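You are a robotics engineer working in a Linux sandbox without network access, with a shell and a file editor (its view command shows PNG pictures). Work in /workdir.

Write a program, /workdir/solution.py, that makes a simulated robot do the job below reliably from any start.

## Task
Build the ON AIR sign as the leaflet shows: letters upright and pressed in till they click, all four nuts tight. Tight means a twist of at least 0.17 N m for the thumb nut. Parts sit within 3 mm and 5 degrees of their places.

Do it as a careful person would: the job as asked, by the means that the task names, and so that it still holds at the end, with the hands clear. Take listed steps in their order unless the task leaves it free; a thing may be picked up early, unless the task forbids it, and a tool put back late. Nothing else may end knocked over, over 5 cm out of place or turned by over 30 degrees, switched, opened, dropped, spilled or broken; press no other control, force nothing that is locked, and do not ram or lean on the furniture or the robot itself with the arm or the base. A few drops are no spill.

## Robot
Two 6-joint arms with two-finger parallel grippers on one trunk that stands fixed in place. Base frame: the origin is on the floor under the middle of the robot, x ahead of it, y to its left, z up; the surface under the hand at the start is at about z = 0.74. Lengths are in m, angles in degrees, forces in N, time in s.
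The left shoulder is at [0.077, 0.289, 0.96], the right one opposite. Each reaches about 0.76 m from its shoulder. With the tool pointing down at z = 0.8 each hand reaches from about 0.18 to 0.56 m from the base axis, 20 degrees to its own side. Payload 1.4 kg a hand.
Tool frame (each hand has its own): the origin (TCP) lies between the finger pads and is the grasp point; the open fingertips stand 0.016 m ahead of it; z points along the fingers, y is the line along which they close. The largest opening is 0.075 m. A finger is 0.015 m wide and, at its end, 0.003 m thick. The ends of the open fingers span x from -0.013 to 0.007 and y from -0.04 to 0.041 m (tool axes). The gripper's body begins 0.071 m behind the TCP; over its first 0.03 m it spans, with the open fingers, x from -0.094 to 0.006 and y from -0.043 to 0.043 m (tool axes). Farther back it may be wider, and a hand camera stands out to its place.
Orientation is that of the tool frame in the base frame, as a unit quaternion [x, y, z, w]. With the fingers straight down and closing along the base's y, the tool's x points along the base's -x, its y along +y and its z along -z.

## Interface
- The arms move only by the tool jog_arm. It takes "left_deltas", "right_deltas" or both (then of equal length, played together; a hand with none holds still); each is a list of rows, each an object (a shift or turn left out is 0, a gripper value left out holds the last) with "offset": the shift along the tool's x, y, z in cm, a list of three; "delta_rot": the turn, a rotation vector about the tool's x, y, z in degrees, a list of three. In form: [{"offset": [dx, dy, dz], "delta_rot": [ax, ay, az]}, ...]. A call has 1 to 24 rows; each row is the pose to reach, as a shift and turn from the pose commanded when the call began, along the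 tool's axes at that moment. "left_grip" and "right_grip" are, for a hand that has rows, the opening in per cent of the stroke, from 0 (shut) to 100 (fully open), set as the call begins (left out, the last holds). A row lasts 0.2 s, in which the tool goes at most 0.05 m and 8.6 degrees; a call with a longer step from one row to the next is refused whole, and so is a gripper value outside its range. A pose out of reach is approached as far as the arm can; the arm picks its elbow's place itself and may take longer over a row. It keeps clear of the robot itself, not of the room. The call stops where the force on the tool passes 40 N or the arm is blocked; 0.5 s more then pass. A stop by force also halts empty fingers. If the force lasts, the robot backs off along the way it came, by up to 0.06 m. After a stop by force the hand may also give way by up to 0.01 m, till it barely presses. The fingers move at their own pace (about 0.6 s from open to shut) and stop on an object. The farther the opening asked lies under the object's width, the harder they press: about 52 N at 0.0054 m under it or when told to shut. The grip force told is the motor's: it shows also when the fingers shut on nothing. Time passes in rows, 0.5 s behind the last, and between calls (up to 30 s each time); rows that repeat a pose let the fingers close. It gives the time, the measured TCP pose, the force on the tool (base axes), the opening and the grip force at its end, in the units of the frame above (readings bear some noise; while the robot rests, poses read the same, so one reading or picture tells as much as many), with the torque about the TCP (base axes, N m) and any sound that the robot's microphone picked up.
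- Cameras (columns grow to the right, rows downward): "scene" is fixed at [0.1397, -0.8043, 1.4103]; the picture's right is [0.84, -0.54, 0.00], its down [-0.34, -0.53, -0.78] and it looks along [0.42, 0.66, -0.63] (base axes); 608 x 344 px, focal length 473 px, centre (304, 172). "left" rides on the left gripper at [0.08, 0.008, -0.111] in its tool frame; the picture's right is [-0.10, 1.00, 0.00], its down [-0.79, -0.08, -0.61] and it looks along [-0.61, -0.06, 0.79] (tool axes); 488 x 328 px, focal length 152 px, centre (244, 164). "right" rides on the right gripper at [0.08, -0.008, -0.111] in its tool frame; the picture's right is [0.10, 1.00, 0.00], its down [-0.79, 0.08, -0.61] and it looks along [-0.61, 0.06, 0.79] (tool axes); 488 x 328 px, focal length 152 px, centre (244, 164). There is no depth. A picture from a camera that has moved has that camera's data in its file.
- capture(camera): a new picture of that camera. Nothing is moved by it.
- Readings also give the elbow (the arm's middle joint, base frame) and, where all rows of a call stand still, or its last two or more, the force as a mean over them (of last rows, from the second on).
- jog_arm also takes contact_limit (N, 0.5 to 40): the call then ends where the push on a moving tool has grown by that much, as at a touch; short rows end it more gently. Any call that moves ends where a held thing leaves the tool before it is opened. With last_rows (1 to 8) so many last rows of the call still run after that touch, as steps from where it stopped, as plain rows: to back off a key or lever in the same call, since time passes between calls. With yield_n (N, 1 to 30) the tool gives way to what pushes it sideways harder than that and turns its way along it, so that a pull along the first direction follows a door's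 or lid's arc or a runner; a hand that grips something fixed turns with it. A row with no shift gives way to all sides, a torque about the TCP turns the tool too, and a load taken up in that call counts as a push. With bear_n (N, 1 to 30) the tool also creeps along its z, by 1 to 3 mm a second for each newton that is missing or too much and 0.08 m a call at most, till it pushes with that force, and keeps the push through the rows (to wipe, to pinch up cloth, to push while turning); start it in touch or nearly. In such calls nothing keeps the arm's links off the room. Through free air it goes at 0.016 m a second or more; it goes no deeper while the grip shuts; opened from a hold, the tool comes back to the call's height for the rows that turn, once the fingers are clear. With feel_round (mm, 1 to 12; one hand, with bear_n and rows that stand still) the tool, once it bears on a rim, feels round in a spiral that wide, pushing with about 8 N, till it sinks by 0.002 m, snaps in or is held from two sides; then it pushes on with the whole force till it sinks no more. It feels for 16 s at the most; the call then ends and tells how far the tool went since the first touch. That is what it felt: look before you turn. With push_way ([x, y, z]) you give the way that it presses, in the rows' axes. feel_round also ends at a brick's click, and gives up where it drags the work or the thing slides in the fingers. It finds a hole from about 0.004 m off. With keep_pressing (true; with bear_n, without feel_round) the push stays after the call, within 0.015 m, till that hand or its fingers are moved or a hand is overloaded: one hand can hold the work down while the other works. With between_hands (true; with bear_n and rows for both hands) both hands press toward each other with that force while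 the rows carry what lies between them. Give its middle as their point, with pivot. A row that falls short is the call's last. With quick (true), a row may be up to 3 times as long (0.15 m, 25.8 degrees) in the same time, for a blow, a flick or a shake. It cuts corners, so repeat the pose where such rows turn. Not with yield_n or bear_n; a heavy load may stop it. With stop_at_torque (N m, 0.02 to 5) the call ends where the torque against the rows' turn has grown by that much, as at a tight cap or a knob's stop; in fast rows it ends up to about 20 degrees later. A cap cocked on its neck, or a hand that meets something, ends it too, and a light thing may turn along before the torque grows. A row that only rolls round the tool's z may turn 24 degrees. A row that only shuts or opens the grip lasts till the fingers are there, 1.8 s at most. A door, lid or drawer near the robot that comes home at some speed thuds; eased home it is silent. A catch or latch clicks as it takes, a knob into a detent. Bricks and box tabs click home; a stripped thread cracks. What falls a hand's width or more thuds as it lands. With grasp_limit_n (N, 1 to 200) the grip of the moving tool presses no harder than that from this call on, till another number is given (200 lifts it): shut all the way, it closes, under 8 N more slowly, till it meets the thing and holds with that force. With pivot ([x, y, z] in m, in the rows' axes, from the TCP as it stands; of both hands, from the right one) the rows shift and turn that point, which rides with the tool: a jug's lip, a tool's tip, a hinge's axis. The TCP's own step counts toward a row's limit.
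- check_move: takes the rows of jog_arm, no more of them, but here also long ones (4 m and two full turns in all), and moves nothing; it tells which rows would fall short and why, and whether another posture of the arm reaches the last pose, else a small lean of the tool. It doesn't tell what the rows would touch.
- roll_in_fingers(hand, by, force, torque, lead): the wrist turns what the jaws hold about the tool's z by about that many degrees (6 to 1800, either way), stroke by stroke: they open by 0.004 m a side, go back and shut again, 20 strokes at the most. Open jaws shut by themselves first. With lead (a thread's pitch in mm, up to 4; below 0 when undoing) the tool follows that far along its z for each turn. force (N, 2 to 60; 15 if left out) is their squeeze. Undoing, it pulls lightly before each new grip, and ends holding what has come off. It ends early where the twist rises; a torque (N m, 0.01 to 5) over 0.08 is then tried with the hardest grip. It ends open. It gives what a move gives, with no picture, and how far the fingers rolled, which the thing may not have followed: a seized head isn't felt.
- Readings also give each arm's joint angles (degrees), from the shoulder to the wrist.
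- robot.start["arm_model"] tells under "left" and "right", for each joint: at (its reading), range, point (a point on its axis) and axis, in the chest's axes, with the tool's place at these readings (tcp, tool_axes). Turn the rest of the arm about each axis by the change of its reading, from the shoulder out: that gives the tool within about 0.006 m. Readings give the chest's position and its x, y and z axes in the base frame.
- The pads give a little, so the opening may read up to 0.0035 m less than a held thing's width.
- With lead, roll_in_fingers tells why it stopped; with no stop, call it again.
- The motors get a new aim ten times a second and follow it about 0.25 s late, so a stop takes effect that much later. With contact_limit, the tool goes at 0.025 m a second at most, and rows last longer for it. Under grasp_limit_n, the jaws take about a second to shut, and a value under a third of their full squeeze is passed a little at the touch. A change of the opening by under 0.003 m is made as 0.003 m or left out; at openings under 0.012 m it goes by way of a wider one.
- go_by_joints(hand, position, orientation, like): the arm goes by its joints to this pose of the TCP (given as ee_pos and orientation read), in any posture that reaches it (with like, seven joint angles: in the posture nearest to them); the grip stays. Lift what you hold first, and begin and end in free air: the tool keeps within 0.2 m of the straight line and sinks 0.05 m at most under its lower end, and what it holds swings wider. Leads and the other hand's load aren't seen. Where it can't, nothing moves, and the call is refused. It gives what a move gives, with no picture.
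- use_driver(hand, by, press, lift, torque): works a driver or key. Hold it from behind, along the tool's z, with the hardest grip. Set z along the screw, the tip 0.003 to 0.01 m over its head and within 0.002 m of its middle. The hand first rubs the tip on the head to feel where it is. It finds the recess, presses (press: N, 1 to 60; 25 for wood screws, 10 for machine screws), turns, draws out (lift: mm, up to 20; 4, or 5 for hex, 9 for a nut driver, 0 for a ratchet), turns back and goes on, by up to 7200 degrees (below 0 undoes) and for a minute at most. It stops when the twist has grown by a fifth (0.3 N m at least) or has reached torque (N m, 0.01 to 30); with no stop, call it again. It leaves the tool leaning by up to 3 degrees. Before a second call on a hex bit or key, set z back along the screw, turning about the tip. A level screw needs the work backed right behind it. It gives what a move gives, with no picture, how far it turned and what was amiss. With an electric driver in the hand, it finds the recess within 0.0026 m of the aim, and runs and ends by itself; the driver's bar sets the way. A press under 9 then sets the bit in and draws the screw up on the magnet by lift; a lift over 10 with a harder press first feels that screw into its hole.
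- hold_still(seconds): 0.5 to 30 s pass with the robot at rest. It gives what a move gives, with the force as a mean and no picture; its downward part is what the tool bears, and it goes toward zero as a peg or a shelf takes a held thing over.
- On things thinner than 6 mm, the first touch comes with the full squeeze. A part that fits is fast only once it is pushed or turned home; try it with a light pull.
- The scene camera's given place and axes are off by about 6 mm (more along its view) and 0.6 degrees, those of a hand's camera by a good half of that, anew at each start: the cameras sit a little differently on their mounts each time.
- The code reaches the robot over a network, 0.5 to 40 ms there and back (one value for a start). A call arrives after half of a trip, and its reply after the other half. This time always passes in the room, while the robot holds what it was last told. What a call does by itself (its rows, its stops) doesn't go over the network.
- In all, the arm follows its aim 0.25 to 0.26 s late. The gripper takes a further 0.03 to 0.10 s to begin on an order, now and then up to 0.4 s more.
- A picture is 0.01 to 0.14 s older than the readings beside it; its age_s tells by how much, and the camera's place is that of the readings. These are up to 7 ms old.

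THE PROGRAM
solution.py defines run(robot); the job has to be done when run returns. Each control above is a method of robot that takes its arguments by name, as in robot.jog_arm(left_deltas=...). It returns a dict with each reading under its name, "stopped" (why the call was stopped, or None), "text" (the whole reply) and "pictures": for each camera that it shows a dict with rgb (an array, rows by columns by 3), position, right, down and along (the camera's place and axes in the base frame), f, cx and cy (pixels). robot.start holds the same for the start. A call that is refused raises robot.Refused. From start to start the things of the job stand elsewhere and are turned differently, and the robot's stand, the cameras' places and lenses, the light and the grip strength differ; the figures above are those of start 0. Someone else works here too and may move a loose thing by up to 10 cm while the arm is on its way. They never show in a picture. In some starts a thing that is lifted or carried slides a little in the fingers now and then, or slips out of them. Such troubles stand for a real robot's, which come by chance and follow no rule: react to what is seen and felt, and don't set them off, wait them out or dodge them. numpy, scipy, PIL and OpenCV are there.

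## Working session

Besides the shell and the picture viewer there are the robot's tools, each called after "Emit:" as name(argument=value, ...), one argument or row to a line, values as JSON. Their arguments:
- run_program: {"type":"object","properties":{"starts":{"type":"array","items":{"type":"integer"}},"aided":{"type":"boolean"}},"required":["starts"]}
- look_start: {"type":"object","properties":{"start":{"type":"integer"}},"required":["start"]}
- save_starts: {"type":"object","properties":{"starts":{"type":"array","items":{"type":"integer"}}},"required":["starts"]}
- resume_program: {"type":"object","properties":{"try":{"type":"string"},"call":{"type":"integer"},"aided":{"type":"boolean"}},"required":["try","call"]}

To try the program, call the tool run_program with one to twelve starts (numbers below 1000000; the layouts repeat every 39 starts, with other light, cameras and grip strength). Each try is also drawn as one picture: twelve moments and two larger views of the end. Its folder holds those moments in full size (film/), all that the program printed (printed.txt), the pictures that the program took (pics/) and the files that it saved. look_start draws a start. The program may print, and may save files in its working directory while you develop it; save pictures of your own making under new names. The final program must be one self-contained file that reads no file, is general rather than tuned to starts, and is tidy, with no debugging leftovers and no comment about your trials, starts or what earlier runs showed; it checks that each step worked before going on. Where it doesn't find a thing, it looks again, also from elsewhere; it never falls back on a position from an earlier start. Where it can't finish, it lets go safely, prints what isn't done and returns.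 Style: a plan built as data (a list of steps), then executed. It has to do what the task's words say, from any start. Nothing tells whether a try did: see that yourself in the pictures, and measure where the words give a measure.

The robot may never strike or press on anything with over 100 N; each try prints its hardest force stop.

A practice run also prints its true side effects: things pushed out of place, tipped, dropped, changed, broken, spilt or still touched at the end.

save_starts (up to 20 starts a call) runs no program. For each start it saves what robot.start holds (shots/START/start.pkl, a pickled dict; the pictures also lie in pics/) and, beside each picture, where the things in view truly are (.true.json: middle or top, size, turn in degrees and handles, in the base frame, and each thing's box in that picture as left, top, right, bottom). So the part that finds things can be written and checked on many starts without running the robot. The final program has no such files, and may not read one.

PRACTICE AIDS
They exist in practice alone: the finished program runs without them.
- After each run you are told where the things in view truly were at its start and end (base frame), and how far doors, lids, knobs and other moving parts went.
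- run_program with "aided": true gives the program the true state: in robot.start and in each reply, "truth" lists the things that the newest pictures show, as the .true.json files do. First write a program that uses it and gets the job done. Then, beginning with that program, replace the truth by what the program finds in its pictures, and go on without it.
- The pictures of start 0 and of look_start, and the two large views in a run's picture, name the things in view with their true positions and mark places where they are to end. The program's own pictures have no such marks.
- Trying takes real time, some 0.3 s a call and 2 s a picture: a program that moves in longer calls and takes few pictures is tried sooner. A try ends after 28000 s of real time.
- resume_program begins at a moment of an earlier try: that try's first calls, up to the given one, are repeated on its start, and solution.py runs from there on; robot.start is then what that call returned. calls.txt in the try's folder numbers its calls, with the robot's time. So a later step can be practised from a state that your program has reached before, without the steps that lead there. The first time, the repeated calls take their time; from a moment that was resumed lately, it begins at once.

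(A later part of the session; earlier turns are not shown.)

```bash
cd /workdir; cat src/d_bench.py src/e_route.py
```

```text
# ---------------------------------------------------------------------------------------------
# What is known of the table, kept up to date from the pictures
# ---------------------------------------------------------------------------------------------

def shape_of(kind):
    """The corners of a box round a part."""
    if kind in RINGS:
        ring = RINGS[kind]
        return box_corners((-ring.radius, -ring.radius, 0), (ring.radius, ring.radius, ring.height))
    return COVER if kind == "cover" else TILE * (1, 1, 1.35)


def radius_of(kind):
    return RINGS[kind].radius if kind in RINGS else norm(TILE[-1, :2])


BACKDROP = box_corners((0, -1, 0), (0.3, 1, 0.5))


@dataclass(eq=False)
class Part:
    """A part, the sharpness of the view that told its pose, how often it was seen, and whether it has
    landed askew or on something. A fitted part's pose is in the case's frame."""
    kind: str
    pose: np.ndarray
    sharpness: float = 0.0
    sightings: int = 1
    astray: bool = False


class Bench:
    def __init__(self, arms):
        self.calibration = Calibration(arms)
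        self.case = None
        self.stand = None
        self.cover_in_stand = True
        self.cover = None
        self.loose = []
        self.fitted = []
        self.bare = None
        self.depth = 0.0

    @property
    def letters(self):
        return [part.kind for part in self.fitted if part.kind in POCKETS]

    def fitted_at(self, kind, seat):
        return next((part for part in self.fitted if part.kind == kind and flat_gap(part.pose, seat) < 0.01), None)

    def fixtures(self, but=None):
        """Case, studs, fitted parts and stand, each as a pose and the corners of a box."""
        stud = box_corners((-STUD_RADIUS, -STUD_RADIUS, 0), (STUD_RADIUS, STUD_RADIUS, STUD_TOP))
        things = [(self.case, CASE)] + [(self.case @ shift(*xy), stud) for xy in STUDS]
        things += [(self.case @ part.pose, shape_of(part.kind)) for part in self.fitted if part is not but]
        if self.cover is not None and but != "cover":
            things.append((self.case @ self.cover, COVER))
        return things + [(self.stand, STAND)] * (self.stand is not None)

    def obstacles(self, but=None):
        things = self.fixtures(but) + [(part.pose, shape_of(part.kind)) for part in self.loose if part is not but]
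        if self.cover_in_stand and self.stand is not None and but != "cover":
            things.append((self.stand @ COVER_IN_STAND, COVER + 0.004 * np.sign(COVER)))
        return things + [(shift(self.depth + 0.04, 0, TABLE) @ turn(Y, 30), BACKDROP)]

    def room_at(self, spots, but=None):
        """How far spots on the table (x and y) lie from the nearest thing."""
        things = [carry(pose, surface_points(corners, 0.01))[:, :2] for pose, corners in self.obstacles(but)[:-1]]
        return np.minimum(spatial.KDTree(np.vstack(things)).query(spots)[0], self.depth + 0.05 - spots[..., 0])

    def see_case(self, arm, view, hiding=(), cover=None):
        """Fits the case where a view shows enough of it, and returns its pose as that view has it."""
        cover = self.case @ self.cover if cover is None and self.cover is not None else cover
        covered = cover is not None
        others = list(hiding) + [carry(self.case @ part.pose, shape_of(part.kind)) for part in self.fitted if part.kind in RINGS]
        others += [carry(cover, strip) for strip in BORDER if covered]
        doubt = self.calibration.doubt(arm, view) * 4 + spread((0.002, 0.002, 3e-4), (0.05, 0.05, 0.5))
        reaches = (12, 8, 5, 3, 2, 1.5) if doubt[:3, :3].trace() > 0.008 ** 2 else (5, 3, 2, 1.5)
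        fit = fit_case(view, self.calibration.case, doubt, self.letters, others, reaches, covered)
        if fit.seen.sum() < 24 or view.sharpness(place_of(fit.pose)) < 0.15:
            return None
        if min(fit.share(), fit.share(slice(1, None)) if fit.seen[1:].sum() >= 12 else 1) < (0.5 if covered else 0.65):
            fit = find_case(view, 0.1, self.letters) if fit.seen[1:].sum() > 24 else None
            if fit is None:
                return None
        if flat_gap(fit.pose, self.calibration.case) > 0.001 + 2 * np.sqrt(doubt[:2, :2].trace()):
            self.calibration.loosen_case(0.05, 20, fit.pose)
        pose = self.calibration.update(arm, view, fit)
        self.case = self.calibration.case
        return pose

    def see_parts(self, view, hiding=()):
        """Notes the loose parts in a view, and forgets those that it plainly does not show."""
        shapes = list(hiding) + [carry(*thing) for thing in self.fixtures()]
        clear = view.hiding(shapes)
        found = find_tiles(view, [letter for letter in POCKETS if letter not in self.letters], clear)
        tiles = found + [(part.kind, part.pose) for part in self.loose if part.kind in POCKETS and
                         part.kind not in dict(found)]
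        clear_of_tiles = view.hiding(shapes + [carry(pose, TILE) for _, pose in tiles])
        wanted = [kind for kind in RINGS if sum(part.kind == kind for part in self.fitted) < len(STUDS)]
        unseen = [part for part in self.loose if not part.astray]
        for kind in wanted:
            found += find_rings(view, kind, clear_of_tiles, [part.pose for part in unseen if part.kind == kind and part.sightings > 1])
        for kind, pose in found:
            sharpness = view.sharpness(place_of(pose))
            twins = [part for part in unseen if part.kind == kind and flat_gap(part.pose, pose) < 0.016]
            if not twins:
                self.loose.append(Part(kind, pose, sharpness))
                continue
            part = min(twins, key=lambda twin: flat_gap(twin.pose, pose))
            unseen.remove(part)
            part.sightings += 1
            if sharpness > 0.7 * part.sharpness or sharpness > 0.5:
                part.pose, part.sharpness = pose, sharpness
        veiled = shapes + [carry(self.stand @ COVER_IN_STAND, COVER)] * self.cover_in_stand if self.stand is not None else shapes
        clear = view.hiding(veiled)
        for part in unseen:
            plain = view.sees(view.project(carry(part.pose, shape_of(part.kind))), clear, 8).all()
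            if plain and view.sharpness(place_of(part.pose)) > min(0.4, max(0.27, part.sharpness)):
                part.sightings = min(part.sightings - 1, 1) if view.sharpness(place_of(part.pose)) < 0.6 else 0
        self.loose = [part for part in self.loose if part.sightings > 0]
        self.depth = max([self.depth] + [part.pose[0, 3] for part in self.loose if part.sightings > 1])

    def see_studs(self, looks):
        """Notes the rings on the studs that most of these views, each with its case, show."""
        kind, height = ("sleeve", CASE_TOP) if self.cover is None else ("nut", THREAD_START)
        for stud, place in enumerate(STUDS):
            votes = [ring_on_stud(kind, stud, *look) for look in looks]
            if votes.count(True) > 2 * votes.count(False) + 1 and not self.fitted_at(kind, shift(*place)):
                self.fitted.append(Part(kind, shift(*place, height)))

    def see_strays(self, views):
        """Notes the parts that are missing from the table and that these views show elsewhere."""
        self.loose = [part for part in self.loose if not part.astray]
        sure = [part.kind for part in self.loose if part.sightings > 1] + self.letters
        strays = {}
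        for view in views:
            for kind, pose in find_tiles(view, [letter for letter in POCKETS if letter not in sure], view.gripper, True):
                strays.setdefault(kind, []).append(Part(kind, pose, view.sharpness(place_of(pose)), astray=True))
        strays = [max(parts, key=lambda part: part.sharpness) for parts in strays.values()]
        strays = [part for part in strays if part.pose[2, 3] > TABLE + 0.008]
        self.loose = [part for part in self.loose if part.kind not in [stray.kind for stray in strays]] + strays

    def see_stand(self, views):
        """Fits the cover in its stand, after a search if it is not where it was."""
        for search in (False, True):
            pose = find_stand(views) if search else self.stand
            if pose is None:
                continue
            covariance, agreed, seen = spread((0.012, 3e-4, 0.006), (0.2, 2, 0.1)), 0, 0
            for view in views:
                hiding = [carry(self.case, CASE), carry(pose, STAND)]
                fit = fit_cover(view, COVER, pose @ COVER_IN_STAND, covariance + spread(3e-4, 0.05), hiding, (5, 3, 2, 1.5))
                if fit.agreed.sum() >= 15 and fit.share() > 0.4:
                    stand = fit.pose @ inverse(COVER_IN_STAND)
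                    pose = shift(*place_of(fit.pose)[:2], TABLE) @ turn(Z, yaw_of(stand))
                    covariance = inverse(inverse(covariance) + 0.1 * fit.information)
                    agreed += fit.agreed.sum()
            if agreed >= 25:
                self.stand, self.depth = pose, max(self.depth, carry(pose, COVER)[:, 0].max())
                return True
        return False

    def see_table(self, views):
        """Maps where these views show bare table."""
        plans = [Plan(view, TABLE, 0.005) for view in views]
        bare = np.zeros(plans[0].seen.shape, bool)
        for plan in plans:
            rgb = plan.draw(plan.view.rgb)
            bare |= plan.seen & (rgb.min(axis=2) > 0.62) & (np.ptp(rgb, axis=2) < 0.1)
        room = ndimage.distance_transform_edt(np.pad(bare, 1))[1:-1, 1:-1] * plans[0].cell
        self.bare = plans[0].low + 4 * plans[0].cell * np.argwhere(room[::4, ::4] > 0.04)


# ---------------------------------------------------------------------------------------------
# Keeping the arms clear of things, and choosing how to hold a part
# ---------------------------------------------------------------------------------------------

def finger_balls():
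    """Balls (x, y, z, radius) over a finger, with y counted outward from its gripping face."""
    balls = []
    for z, back, thickness in ((17, -4, 3), (9, -11, 3.6), (1, -18, 5), (-8, -26, 7.5), (-18, -35, 10),
                               (-30, -47, 15), (-42, -64, 20), (-55, -87, 22)):
        for x in np.linspace(back, 6, min(int((6 - back) / 9) + 2, 8)):
            balls += [(x, y, z, 1.5 + 0.05 * (17 - z)) for y in (0, thickness)]
    return np.array(balls) / 1000


FINGER_BALLS = finger_balls()
HAND_BALLS = np.array([(x, y, z, 12) for x in (-88, -66, -44, -22, 0) for y in (-36, -12, 12, 36) for z in (-76, -94)] +
                      [(-44, 0, z, 36) for z in (-115, -140, -166)] +
                      [(10, 0, -125, 16), (35, 0, -122, 16), (58, 0, -120, 16), (85, 0, -117, 27)]) / 1000
FINGER_FACE = FINGER_BALLS[FINGER_BALLS[:, 1] == 0, :3]
FINGER_SKIM = 0.003
SLAB = box_corners((-0.2, -0.45, 0.80), (0.17, 0.45, 0.865))


def arm_balls(arm, joints, opening):
    """Balls over the fingers, the hand and the links at each of several postures, as centres and radii."""
    tool = arm.true_pose(joints)
    ideal, links = forward(arm.side, joints)
    shoulder, elbow, pitch, yaw = np.moveaxis(carry(tool @ inverse(ideal), links), 1, 0)
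    motor = np.cross(pitch - yaw, turn(Z, -arm.side * joints[:, 0])[:, :3, 1])
    hand = np.vstack([np.c_[on_finger(FINGER_BALLS[:, :3], sign, opening), FINGER_BALLS[:, 3]] for sign in (-1, 1)] + [HAND_BALLS])
    limbs = [yaw - 0.55 * motor] + [pitch + share * (elbow - pitch) for share in (0, 0.2, 0.4, 0.6, 0.8, 1)]
    centres = np.concatenate([carry(tool, hand[:, :3]), np.stack(limbs, axis=1)], axis=1)
    return centres, np.r_[hand[:, 3], np.full(len(limbs), 0.04)], np.linspace(shoulder, elbow, 6, axis=1)


def clearance(arm, joints, opening, obstacles, other, other_joints, load=None):
    """The least gap at each posture between the arm (with the points of its load, in the tool frame) and
    the table, the obstacles and the rest of the robot. Gaps over 0.02 m are not told apart."""
    centres, radii, upper_arm = arm_balls(arm, joints, opening)
    hand, bulky = radii < 0.04, radii > 0.015
    neighbour, sizes, _ = arm_balls(other, other_joints[None], other.opening)
    neighbour, sizes = neighbour[0, sizes > 0.01], sizes[sizes > 0.01]
    gaps = np.minimum((norm(centres[:, bulky, None] - neighbour) - radii[bulky, None] - sizes).min(axis=(1, 2)) - 0.01,
                      (norm(centres[:, bulky & hand, None] - upper_arm[:, None]).min(axis=2) - radii[bulky & hand]).min(axis=1) - 0.05)
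    centres[:, radii < 0.01, 2] += FINGER_SKIM
    if load is not None:
        centres, radii = np.concatenate([centres, carry(arm.true_pose(joints), load)], axis=1), np.r_[radii, np.zeros(len(load))]
    lowest = centres[..., 2] - radii
    gaps = np.minimum(gaps, lowest.min(axis=1) - TABLE).clip(max=0.02)

    def keep_off(corners, rows, columns, local):
        outside = np.maximum(corners[0] - local, local - corners[-1])
        np.minimum.at(gaps, rows, norm(outside.clip(0)) + outside.max(axis=1).clip(max=0) - radii[columns])

    for pose, corners in obstacles:
        low, high = carry(pose, corners).min(axis=0) - 0.02, carry(pose, corners).max(axis=0) + 0.02
        rows, columns = np.nonzero((lowest < high[2]) & (centres[..., 0] + radii > low[0]) & (centres[..., 0] - radii < high[0]))
        keep_off(corners, rows, columns, carry(inverse(pose), centres[rows, columns]))
    as_read = carry(forward(arm.side, joints)[0] @ inverse(arm.true_pose(joints)), centres)
    rows, columns = np.nonzero(as_read[..., 0] - radii < SLAB[-1, 0] + 0.02)
    keep_off(SLAB, rows, columns, as_read[rows, columns])
    return gaps


def surface_points(corners, spacing=0.012):
    """Points over a box."""
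    axes = [np.linspace(a, b, int((b - a) / spacing) + 2) for a, b in zip(corners[0], corners[-1])]
    return np.array(list(itertools.product(*axes)))


def route(arm, goal, gaps_at):
    """The lowest clear way to a posture: up, across and down. None if there is none."""
    best, best_margin = None, -0.008
    clear = arm.tool[2, 3] + 0.02 * (gaps_at(arm.joints[None])[0] < 0.006)
    for level in TABLE + np.array([0.045, 0.065, 0.085, 0.11, 0.135, 0.16, 0.19, 0.22]):
        up, down = arm.way_up(arm.joints, max(level, clear)), arm.way_up(goal, level)[::-1]
        across = np.linspace(up[-1], down[0], 2 + int(np.abs(down[0] - up[-1]).max() / 1.5))
        path = np.vstack([up, across, down])
        places = place_of(forward(arm.side, path)[0])
        gaps, gone = gaps_at(path), np.r_[0, np.cumsum(norm(np.diff(places, axis=0)))]
        wanted = np.minimum(gaps[0] + 0.2 * (gone - 0.04).clip(0), gaps[-1] + 0.2 * (gone[-1] - gone - 0.04).clip(0))
        margin = (gaps - (wanted - 0.002).clip(max=0.016)).min()
        if margin > best_margin + 0.001:
            best, best_margin = np.vstack([up[2::2], up[-1], down[0], down[::-2][::-1]]), margin
        if margin >= 0:
            break
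    return best


@dataclass(frozen=True, eq=False)
class Hold:
    """A way to hold a part: the tool's pose in the part's frame, the part's width between the fingers,
    the tool's pitch, and the height of the fingertips above the part's foot."""
    pose: np.ndarray
    width: float
    pitch: float
    lift: float


def holds_of(kind):
    lift = {"sleeve": 0.006, "nut": 0.0035}.get(kind, 0.0075)
    sides = [(0, 2 * RINGS[kind].radius)] if kind in RINGS else [(0, 0.052), (180, 0.052), (90, 0.042), (270, 0.042)]
    holds = []
    for (yaw, width), pitch in itertools.product(sides, (0, -5, 5, -10, 10, -17, 17, -25, 25, -33, 33, -40, 40, -47, 47)):
        pose = turn(Z, yaw) @ turn(Y, -pitch) @ DOWN @ shift(z=-0.011)
        holds.append(Hold(shift(z=lift - carry(pose, FINGER_FACE)[:, 2].min()) @ pose, width, pitch, lift))
    return holds


def presses():
    """Tool poses that put the lowest point of the shut fingertips at the origin."""
    heading, tilt, roll = np.array(list(itertools.product(range(-90, 91, 10), range(0, 66, 7), range(-135, 136, 15)))).T
    poses = (turn(Z, heading) @ turn(Y, -tilt) @ turn(Z, roll) @ DOWN)[(tilt > 0) | (heading == 0)]
    tips = carry(poses, FINGER_FACE[:5])
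    weights = special.softmax(-tips[..., 2:] / 0.001, axis=1)
    poses[:, :3, 3] = -(tips * weights).sum(axis=1)
    return poses


PRESSES = presses()
PRESS_TILTS = 180 - lean_of(PRESSES)


def twins_of(kind):
    """The turns that leave a part looking the same."""
    return turn(Z, np.arange(0, 360, 15 if kind in RINGS else 180 if kind in SAME_UPSIDE_DOWN else 360))
```

```bash
cd /workdir; sed -n 1,260p src/f_hands.py
```

```text
# ---------------------------------------------------------------------------------------------
# Looking round, travelling, picking up and putting down
# ---------------------------------------------------------------------------------------------

# Where the left tool goes to look round, as x, y, z, yaw and outward tilt. The first is its place of rest.
LOOKOUTS = [(0.28, 0.42, 0.93, 0, 0), (0.46, 0.44, 0.92, 30, 10), (0.58, 0.32, 0.92, -10, 30),
            (0.52, 0.10, 0.93, -20, 20), (0.40, 0.10, 0.92, -90, 0), (0.36, 0.08, 0.93, 0, 5)]
PICK_ROOM, RELEASE_ROOM = 0.018, 0.005
HOVER = 0.04
SETTING_PITCH = 17
GRIP_FORCE, DRAG_FORCE = 35, 4.5
NUDGES = np.array([(0, 0), (0, 0), (0, 0), (1, 0), (-1, 0), (0, 1), (0, -1), (1, 0), (-1, 0), (2, 0), (-2, 0),
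                   (1, 1), (-1, -1), (1, -1), (-1, 1), (3, 0), (-3, 0)]) / 1000


def lookout_pose(arm, x, y, z, yaw, tilt):
    return shift(x, arm.side * y, z) @ turn(Z, arm.side * yaw) @ turn(Y, -tilt) @ DOWN


def lookout(arm, *place):
    return arm.joints_for(lookout_pose(arm, *place))


@dataclass(eq=False)
class Load:
    """A part in the fingers. Its pose in the tool frame is `pose` as last seen, and `felt` as told by touch."""
    kind: str
    pose: np.ndarray
    width: float
    felt: np.ndarray = None


class Hands:
    def __init__(self, robot):
        self.robot = robot
        self.arms = [Arm(robot, name) for name in SIDES]
        self.bench = Bench(self.arms)
        self.mishaps = []

    def other(self, arm):
        return self.arms[1 - self.arms.index(arm)]

    @property
    def clicked(self):
        """Whether the letter now being fitted has been heard to click home."""
        return len(self.bench.letters) < len(POCKETS) and any(arm.heard_click for arm in self.arms)

    def survey(self):
        """Looks round with both hands, calibrates the arms on the case and finds everything."""
        bench, views = self.bench, {}
        for arm in self.arms:
            arm.follow([lookout(arm, *LOOKOUTS[0])], opening=STROKE)
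        for arm in self.arms:
            views[arm] = []
            for place in LOOKOUTS:
                arm.follow([lookout(arm, *place)])
                views[arm].append(arm.picture())
            arm.learn_mount(views[arm])
            fits = [(find_case(arm.aim_view(view), 1), view) for view in views[arm][3:]]
            if not any(fit for fit, _ in fits):
                raise Setback("the case is not to be seen")
            fit, first = max((pair for pair in fits if pair[0]), key=lambda pair: pair[0].agreed.sum())
            if bench.case is None:
                bench.calibration.loosen_case(0, 0, fit.pose)
            bench.calibration.update(arm, first, fit)
            bench.case = bench.calibration.case
            for view in views[arm][::-1]:
                if view is not first:
                    bench.see_case(arm, arm.aim_view(view))
            case = bench.case @ turn(Z, 180 * (bench.case[1, 0] * arm.side < 0))
            for reach, yaw, tilt in ((0.04, -60, 10), (0.12, 50, 10), (0.08, 0, 5)):
                x, y, _ = carry(case, (reach, 0, 0))
                for back in np.arange(0, 0.2, 0.02):
                    joints = lookout(arm, x + 0.02 - back, y * arm.side, 0.885, yaw, tilt + 100 * back)
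                    if strain(joints) < 3:
                        arm.follow([joints])
                        views[arm].append(arm.picture())
                        bench.see_case(arm, views[arm][-1])
                        break
            arm.follow([lookout(arm, *LOOKOUTS[0])])
        views = [arm.aim_view(view) for arm in self.arms for view in views[arm]]
        bench.see_stand(views)
        bench.see_table(views)
        for view in views:
            bench.see_parts(view)

    def look_round(self):
        """Looks at the case, the stand and the parts afresh, each time from slightly different places."""
        views, random = [], np.random.default_rng(len(self.mishaps))
        for arm in self.arms:
            for place in LOOKOUTS:
                joints = lookout(arm, *(place + random.uniform(-1, 1, 5) * (0.04, 0.05, 0, 25, 5)))
                clear = strain(joints) < 3 and self.gaps(arm, joints[None], STROKE)[0] > 0.018
                self.travel(arm, joints if clear else lookout(arm, *place))
                views.append((arm, *self.look(arm)))
            self.rest(arm)
        self.bench.see_studs([(view, case) for _, view, case in views])
        views = [arm.aim_view(view) for arm, view, _ in views]
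        if self.bench.cover_in_stand:
            self.bench.see_stand(views)
        for view in views:
            self.bench.see_parts(view)
        self.bench.see_strays(views)

    def withdraw(self):
        """Sets down what the hands still hold, and takes them to rest, the upper one first."""
        for arm in sorted(self.arms, key=lambda arm: -arm.tool[2, 3]):
            if arm.load and not arm.holds_load():
                arm.load = None
            if arm.load and self.clicked:
                self.release(arm)
            arm.rise(min(0.04, TABLE + 0.11 - arm.tool[2, 3]))
            if arm.load and arm.load.kind != "cover":
                self.set_aside(arm)
            if not arm.load:
                self.rest(arm)

    def recover(self):
        """Notes where the hands were when something went wrong, frees them and looks round."""
        self.mishaps += [(arm, arm.tool) for arm in self.arms]
        self.withdraw()
        if not any(arm.load for arm in self.arms):
            self.look_round()

    def salvage(self, part):
        """Takes a stray part by sight alone and stands it on the table."""
        def see_from(arm):
            view = self.look(arm)[0]
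            pose = fit_tile(view, part.kind, part.pose, spread(0.008, 8), view.gripper, (3, 2, 1.2, 0.6, 0, 0, 0))
            if pose is None:
                self.bench.loose.remove(part)
                raise Setback(f"the fallen {part.kind} is not where it was")
            part.pose = pose

        see_from(self.watch(carry(part.pose, shape_of(part.kind)), self.arms))
        if part.pose[2, 3] < TABLE + 0.004 and lean_of(part.pose) < 6:
            part.pose, part.astray = shift(*part.pose[:2, 3], TABLE) @ turn(Z, yaw_of(part.pose)), False
            return
        holds = holds_of(part.kind)
        costs = [self.grasp_costs(arm, part.pose, part.kind, holds, PICK_ROOM, part)[0] + [abs(hold.pitch) / 10 for hold in holds]
                 for arm in self.arms]
        arm, hold = self.cheapest(costs, holds, f"the fallen {part.kind} cannot be taken")
        self.travel(arm, self.hover(arm, self.twin_for(arm, part, hold) @ hold.pose), hold.width + PICK_ROOM)
        see_from(arm)
        pose = self.twin_for(arm, part, hold)
        descent = Descent(arm, pose @ hold.pose)
        descent.alight((0.004, 0.004), 0.008)
        self.take(descent, part, pose, hold)
        self.set_aside(arm)

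    def cheapest(self, costs, choices, failure):
        """The arm and the choice with the least cost, of a row of costs for each arm."""
        if not np.isfinite(np.min(costs)):
            raise Setback(failure)
        side, index = np.unravel_index(np.argmin(costs), np.shape(costs))
        return self.arms[side], choices[index]

    def set_aside(self, arm):
        """Puts the held part down on the nearest free spot."""
        load, spots = arm.load, self.bench.bare[self.bench.room_at(self.bench.bare) > 0.045]
        hold = min(holds_of(load.kind), key=lambda hold: np.abs((hold.pose @ load.pose)[:3, :3] - np.eye(3)).sum())
        for spot in spots[np.argsort(norm(spots - arm.tool[:2, 3]))]:
            cost, pose = self.grasp_costs(arm, shift(*spot, TABLE) @ turn(Z, yaw_of(arm.tool @ load.pose)), load.kind, [hold], PICK_ROOM)
            if cost[0] < 3:
                return self.put_down(arm, pose[0])
        raise Setback(f"there is no room to put the {load.kind} down")

    def gaps(self, arm, joints, opening, but=None):
        """The clearance of an empty hand at some postures, once the other arm has gone to rest."""
        other = self.other(arm)
        return clearance(arm, joints, opening, self.bench.obstacles(but), other, lookout(other, *LOOKOUTS[0]))

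    def gaps_now(self, arm, joints):
        """The clearance at some postures with both hands as they are."""
        other = self.other(arm)
        points = arm.load and carry(arm.load.pose, surface_points(shape_of(arm.load.kind)))
        held = [(other.tool @ other.load.pose, shape_of(other.load.kind))] if other.load else []
        return clearance(arm, joints, arm.opening, self.bench.obstacles() + held, other, other.joints, points)

    def travel(self, arm, goal, opening=None):
        """Takes an arm to a posture by a clear way. The other one goes to rest first, unless it holds something."""
        if not self.other(arm).load:
            self.rest(self.other(arm))
        if opening is not None and opening < arm.opening - 0.002:
            arm.grip(opening)
        self.go(arm, goal)
        if opening is not None and opening > arm.opening + 0.002:
            arm.grip(opening)

    def go(self, arm, goal):
        path = route(arm, goal, lambda joints: self.gaps_now(arm, joints))
        if path is None:
            raise Setback("no clear way")
        if not arm.follow(path):
            raise Setback("the arm was stopped on its way")

    def rest(self, arm):
        goal = lookout(arm, *LOOKOUTS[0])
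        if np.abs(arm.joints - goal).max() > 5:
            self.go(arm, goal)

    def viewpoint(self, arm, points):
        """The posture from which an arm's camera shows most of some points, and how well (0 if not at all)."""
        x, y = points[:, :2].mean(axis=0)
        places = itertools.product(x + np.array([-0.12, -0.06, 0, 0.06]), y * arm.side + np.array([-0.05, 0.03, 0.11, 0.19, 0.27]),
                                   (0.86, 0.9, 0.94), range(-90, 91, 30), (0, 15, 30))
        joints = arm.joints_for(np.array([lookout_pose(arm, *place) for place in places]))
        joints = joints[strain(joints) < 2]
        if not len(joints):
            return None, 0.0
        cameras = arm.true_pose(joints) @ arm.mount
        local = carry(inverse(cameras), points)
        across, down = np.moveaxis(local[..., :2] / np.maximum(local[..., 2:], 1e-3), -1, 0)
        shown = (np.abs(across) < 1.4) & (down > -0.95) & (down < np.where(np.abs(across) > 0.75, 0.35, -0.2))
        quality = shown * np.minimum((place_of(cameras)[:, None] - points)[..., 2] / norm(local) ** 2, 6) / 6
        balls, radii, _ = arm_balls(self.other(arm), self.other(arm).joints[None], self.other(arm).opening)
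        best = None, 0.0
        for index in np.argsort(-quality.mean(axis=1)):
            if quality[index].mean() <= best[1]:
                break
            rays = points - place_of(cameras[index])
            offsets = balls[0, radii > 0.004] - place_of(cameras[index])
            shares = np.clip(offsets @ rays.T / norm(rays) ** 2, 0, 1)
            free = (norm(offsets[:, None] - shares[..., None] * rays) > radii[radii > 0.004, None] + 0.005).all(axis=0)
            if (quality[index] * free).mean() > best[1] and self.gaps_now(arm, joints[index, None])[0] > 0.018:
                best = joints[index], (quality[index] * free).mean()
        return best

    def watch(self, points, arms):
        """Sends that one of these arms to look at some points which will see them best, and returns it."""
        (joints, quality), arm = max(((self.viewpoint(arm, points), arm) for arm in arms), key=lambda pair: pair[0][1])
        if not quality:
            raise Setback("there is no place to look from")
        self.go(arm, joints)
        return arm

    def costs(self, arm, tools, opening, but, tightness):
        """How awkward tool poses are, how tight, and how like those at which something has gone wrong.
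        `tightness` gives the least gap, an ample gap, and the cost of having only the least."""
        joints, (least, ample, penalty) = arm.joints_for(tools), tightness
        costs = strain(joints)
        reached = np.isfinite(costs)
        if reached.any():
            gaps = self.gaps(arm, joints[reached], opening, but)
            costs[reached] += np.where(gaps > least, penalty * (ample - gaps).clip(0) / (ample - least), np.inf)
        for tool in (tool for owner, tool in self.mishaps if owner is arm):
            costs += 3 * (norm(tools[..., :2, 3] - tool[:2, 3]) < 0.025) * (norm(tools[..., :3, 1] - tool[:3, 1]) < 0.4)
        return costs

    def press_costs(self, arm, tools, but=None):
        return self.costs(arm, tools, 0, but, (0.003, 0.012, 3.6))

    def grasp_costs(self, arm, pose, kind, holds, room, but=None):
        """For each hold, the cost of taking it on a part at a pose, and the part's best twin pose for it."""
        twins = pose @ twins_of(kind)
        tools = twins[None] @ np.array([hold.pose for hold in holds])[:, None]
        costs, widths = 0.5 * np.minimum(strain(arm.joints_for(shift(z=0.03) @ tools)), 6), np.array([hold.width for hold in holds])
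        for width in set(widths):
```

```bash
cd /workdir; sed -n 260,489p src/f_hands.py
```

```text
        for width in set(widths):
            costs[widths == width] += self.costs(arm, tools[widths == width], width + room, but, (0.001, 0.005, 8))
        return costs.min(axis=1), twins[costs.argmin(axis=1)]

    def twin_for(self, arm, part, hold):
        """That twin of a part's pose on which an arm best takes a hold."""
        cost, twin = self.grasp_costs(arm, part.pose, part.kind, [hold], PICK_ROOM, part)
        if not np.isfinite(cost[0]):
            raise Setback(f"the {part.kind} cannot be taken so")
        return twin[0]

    def hover(self, arm, tool, height=HOVER):
        return arm.way_up(arm.joints_for(tool), tool[2, 3] + height)[-1]

    def look(self, arm):
        """Takes a picture, measures the held part and the case in it, and returns it with the case's pose."""
        view = arm.picture()
        if arm.load:
            self.gauge(arm, view)
        case = self.bench.see_case(arm, view, self.hiding(arm, view))
        return view, self.bench.case if case is None else case

    @staticmethod
    def hiding(arm, view):
        return [carry(view.tool @ arm.load.pose, shape_of(arm.load.kind))] if arm.load else []

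    def gauge(self, arm, view):
        """Measures where the held part sits in the fingers."""
        load = arm.load
        if not arm.holds_load():
            raise Setback(f"the {load.kind} is not in the fingers")
        start, closing = view.tool @ load.felt, np.abs(load.felt[1, :3]) > 0.7
        sigma = np.where(closing, 0.0005, (0.003, 0.003, 0.0003))
        if load.kind in RINGS:
            painting = fit_ring(view, load.kind, start, sigma, view.gripper, -0.001)
            pose = painting and painting.pose
        else:
            pose = fit_tile(view, load.kind, start, spread(sigma, 0.7), np.zeros_like(view.gripper))
        if pose is not None:
            load.pose = inverse(view.tool) @ pose

    def find(self, arm, part, tool_for, opening):
        """Hovers over a part until a picture shows it where it was thought to be; returns that picture."""
        for _ in range(4):
            self.travel(arm, self.hover(arm, tool_for()), opening)
            before, sightings = part.pose, part.sightings
            view = self.look(arm)[0]
            self.bench.see_parts(view)
            if 0 < part.sightings <= sightings:
                view = self.look(self.watch(carry(part.pose, shape_of(part.kind)), [arm]))[0]
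                self.bench.see_parts(view)
                self.travel(arm, self.hover(arm, tool_for()))
            if part.sightings <= min(sightings, 1):
                break
            if flat_gap(before, part.pose) < 0.008:
                return view
        raise Setback(f"the {part.kind} is not where it was")

    def pick(self, arm, part, hold):
        """Takes a loose part up from the table."""
        view = self.find(arm, part, lambda: self.twin_for(arm, part, hold) @ hold.pose, hold.width + PICK_ROOM)
        twins = part.pose @ twins_of(part.kind)
        if part.kind in RINGS:
            twins = shift(*place_of(part.pose)) @ turn(Z, [yaw_of(arm.tool @ inverse(hold.pose))])
        pose = twins[np.argmax(twins[:, :2, 0] @ (arm.tool @ inverse(hold.pose))[:2, 0])]
        descent = Descent(arm, shift(z=-hold.lift) @ pose @ hold.pose)
        rise = descent.touch(0.004)
        if rise > 0.008:
            raise Setback(f"a finger came down on something beside the {part.kind}")
        sight = carry(pose, (0, 0, shape_of(part.kind)[-1, 2])) - place_of(view.camera)
        self.take(descent, part, shift(*(sight * rise / sight[2])) @ pose, hold)

    def take(self, descent, part, pose, hold):
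        """Comes down on a part that is known to have a pose, and shuts the fingers on it."""
        arm, descent.goal = descent.arm, pose @ hold.pose
        if not descent.alight((0.0025, 0.0012)):
            raise Setback("the arm does not come to its place")
        arm.grip(0, GRIP_FORCE)
        self.bench.loose.remove(part)
        felt = frame(inverse(hold.pose)[:3, :3], place_of(inverse(arm.tool) @ pose) * (1, 0, 1))
        arm.load = Load(part.kind, felt, hold.width, felt)
        self.look(arm)

    def release(self, arm, room=RELEASE_ROOM):
        """Opens the fingers and lifts them clear."""
        arm.grip(arm.load.width + room)
        arm.load = None
        arm.rise(0.03)

    def put_down(self, arm, pose):
        """Sets the held part on the table."""
        self.travel(arm, self.hover(arm, pose @ inverse(arm.load.pose), 0.02))
        self.look(arm)
        Descent(arm, pose @ inverse(arm.load.pose)).touch(0.005)
        lying = arm.tool @ arm.load.pose
        arm.glide(arm.tool)
        self.bench.loose.append(Part(arm.load.kind, shift(*place_of(lying)[:2], TABLE) @ turn(Z, yaw_of(lying)), sightings=2))
        self.release(arm, PICK_ROOM)

    def lower(self, arm, seat, lip):
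        """Feels the lip above a seat with the held part set askew, then pecks until the part has gone past it."""
        load = arm.load

        def goal_for(case, offset):
            return case @ shift(z=lip) @ seat @ offset @ inverse(load.pose)

        askew = shift(y=0.005) if load.kind in RINGS else turn(Z, 9)
        self.travel(arm, self.hover(arm, goal_for(self.bench.case, askew), 0.018))
        descent = Descent(arm, goal_for(self.look(arm)[1], askew), carry(load.pose, shape_of(load.kind)[::2] * 0.5))
        level, past = descent.touch(0.002, -0.008), -min(0.55 * lip, 0.006)
        if level < -0.008:
            return
        if abs(level) > 0.0025:
            load.felt, level = inverse(arm.tool) @ shift(z=-level) @ arm.tool @ load.felt, 0.0
        for nudge in NUDGES:
            descent.go(0.012)
            descent.goal = shift(*(arm.tool[:2, :2] @ nudge), level) @ goal_for(self.look(arm)[1], shift())
            if descent.touch(0.0015, past) < past or self.clicked:
                return
        raise Setback(f"the {load.kind} does not go onto its place")

    def direct_ways(self, part, place, holds):
        """The cheapest way for each arm to take a part to a place, as (cost, arm, hold, the place's twin)."""
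        ways = []
        for arm in self.arms:
            costs, twins = self.grasp_costs(arm, place, part.kind, holds, RELEASE_ROOM, part)
            costs = costs + [abs(hold.pitch) / 10 for hold in holds]
            useful = np.flatnonzero(np.isfinite(costs))
            if len(useful):
                costs = costs[useful] + self.grasp_costs(arm, part.pose, part.kind, [holds[i] for i in useful], PICK_ROOM, part)[0]
                best = useful[costs.argmin()]
                ways.append((costs.min(), arm, holds[best], twins[best]))
        return min(ways, key=lambda way: way[0], default=(np.inf, None, None, None))

    def relay_way(self, part, place, holds):
        """The cheapest way to take a part to a free spot from which an arm can take it on to a place."""
        spots = self.bench.bare[self.bench.room_at(self.bench.bare, part) > 0.045]
        giver, taker = (min(self.arms, key=lambda arm: norm((place_of(pose) - foot_of(arm.side))[:2])) for pose in (part.pose, place))
        reaches = np.array([norm(spots - foot_of(arm.side)[:2]) for arm in (giver, taker)])
        effort = (30 * (reaches - 0.43).clip(0) + 30 * (0.25 - reaches).clip(0)).sum(axis=0) + norm(spots - part.pose[:2, 3]) + norm(spots - place[:2, 3])
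        ways = []
        for _ in range(6):
            spot = spots[effort.argmin()]
            effort = effort + 100 * (norm(spots - spot) < 0.05)
            for yaw in (0,) if part.kind in RINGS else range(0, 360, 45):
                pose = shift(*spot, TABLE) @ turn(Z, yaw)
                cost, *way = self.direct_ways(part, pose, holds_of(part.kind))
                if np.isfinite(cost):
                    before, part.pose = part.pose, pose
                    ways.append((cost + min(self.direct_ways(part, place, holds)[0], 50), *way))
                    part.pose = before
            if any(way[0] < 8 for way in ways):
                break
        return min(ways, key=lambda way: way[0], default=(np.inf, None, None, None))

    def drag_way(self, part):
        """How to drag a part under the fingertips toward a spot where it can be pinched: the arm, the tool's
        pose from the pressed point, and the part's shift. None if there is no way."""
        top = carry(part.pose, (0, 0, shape_of(part.kind)[-1, 2] - 0.002 * (part.kind in POCKETS)))
        shifts = circle(1, 0, 16)[:, None] * np.arange(0, 0.23, 0.015)[:, None]
        room = self.bench.room_at((top + shifts)[..., :2], part) - radius_of(part.kind)
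        free = np.logical_and.accumulate(room >= min(room[0, 0], 0.006), axis=1)
        ways = {}
        for arm in self.arms:
            costs = self.press_costs(arm, shift(*top) @ PRESSES, part) + PRESS_TILTS / 30
            usable = np.argsort(costs)[:min(np.isfinite(costs).sum(), 120)]
            for index in usable[::len(usable) // 15 + 1]:
                along_way = np.full(free.shape, np.inf)
                along_way[free] = self.press_costs(arm, np.array([shift(*(top + by)) for by in shifts[free]]) @ PRESSES[index], part)
                along_way = np.maximum.accumulate(along_way, axis=1) + costs[index] + 30 * norm(shifts)
                for spot in map(tuple, np.argwhere(np.isfinite(along_way) & (norm(shifts) > 0.02))):
                    if along_way[spot] < ways.get(spot, (np.inf,))[0]:
                        ways[spot] = along_way[spot], arm, PRESSES[index], shifts[spot]
        ways = [way[1:] for way in sorted(ways.values(), key=lambda way: way[0])]
        for arm, press, by in ways:
            if self.grasp_costs(arm, shift(*by) @ part.pose, part.kind, holds_of(part.kind), PICK_ROOM + 0.012, part)[0].min() < 3:
                return arm, press, by
        return min(ways, key=lambda way: norm(top + way[2] - foot_of(way[0].side)), default=None)

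    def drag(self, part, arm, press, by):
        """Presses the shut fingertips on a part and draws it along the table."""
        point = shift(z=shape_of(part.kind)[-1, 2]) @ shift(*(-0.005 * by / norm(by) * (part.kind in RINGS))) @ press
        self.find(arm, part, lambda: shift(*place_of(part.pose)) @ point, 0.0)
        tool = shift(*place_of(part.pose)) @ point
        depth = Descent(arm, tool).touch(0.0015 if part.kind in RINGS else 0.004) - 0.003
        for share in np.linspace(0, 1, int(norm(by) / 0.02) + 2)[1:]:
            arm.glide(shift(*(share * by[:2]), depth) @ tool, rest=2)
            depth += np.clip((arm.force[2] - DRAG_FORCE) / 2500, -0.002, 0.002)
        part.pose, part.sharpness = shift(*by) @ part.pose, 0.0
        arm.rise(HOVER)
        self.bench.see_parts(self.look(arm)[0])

    def sure_parts(self, kind):
        """The loose parts of a kind that have been seen twice, after a second look if there are none."""
        while True:
            parts = [part for part in self.bench.loose if part.kind == kind]
            if not parts:
                raise Setback(f"no {kind} is to be seen")
            if any(part.sightings > 1 for part in parts):
                return [part for part in parts if part.sightings > 1]
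            part = max(parts, key=lambda part: part.sharpness)
            self.bench.see_parts(self.look(self.watch(carry(part.pose, shape_of(kind)), self.arms))[0])
            self.bench.loose = [other for other in self.bench.loose if other is not part or part.sightings > 1]

    def fetch(self, kind, seat):
        """Picks a part of a kind up so that it can go onto a seat. Returns the arm and the seat's twin for it."""
        holds = [hold for hold in holds_of(kind) if abs(hold.pitch) <= SETTING_PITCH]
        for _ in range(6):
            for part in [part for part in self.bench.loose if part.kind == kind and part.astray]:
                self.salvage(part)
            place = self.bench.case @ seat
            parts = sorted(self.sure_parts(kind), key=lambda part: flat_gap(part.pose, place))
            (cost, arm, hold, twin), part = min(((self.direct_ways(part, place, holds), part) for part in parts), key=lambda pair: pair[0][0])
            for other in parts if cost > 9 else ():
                relay_cost, *relay = self.relay_way(other, place, holds)
                if relay_cost + 4 < cost:
                    self.pick(relay[0], other, relay[1])
                    self.put_down(relay[0], relay[2])
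                    break
            else:
                if not np.isfinite(cost):
                    way = self.drag_way(part)
                    if way is None:
                        raise Setback(f"no {kind} can be reached")
                    self.drag(part, *way)
                    continue
                twin = inverse(self.bench.case) @ twin
                self.pick(arm, part, hold)
                return arm, twin
        raise Setback(f"the {kind} cannot be brought to its place")
```

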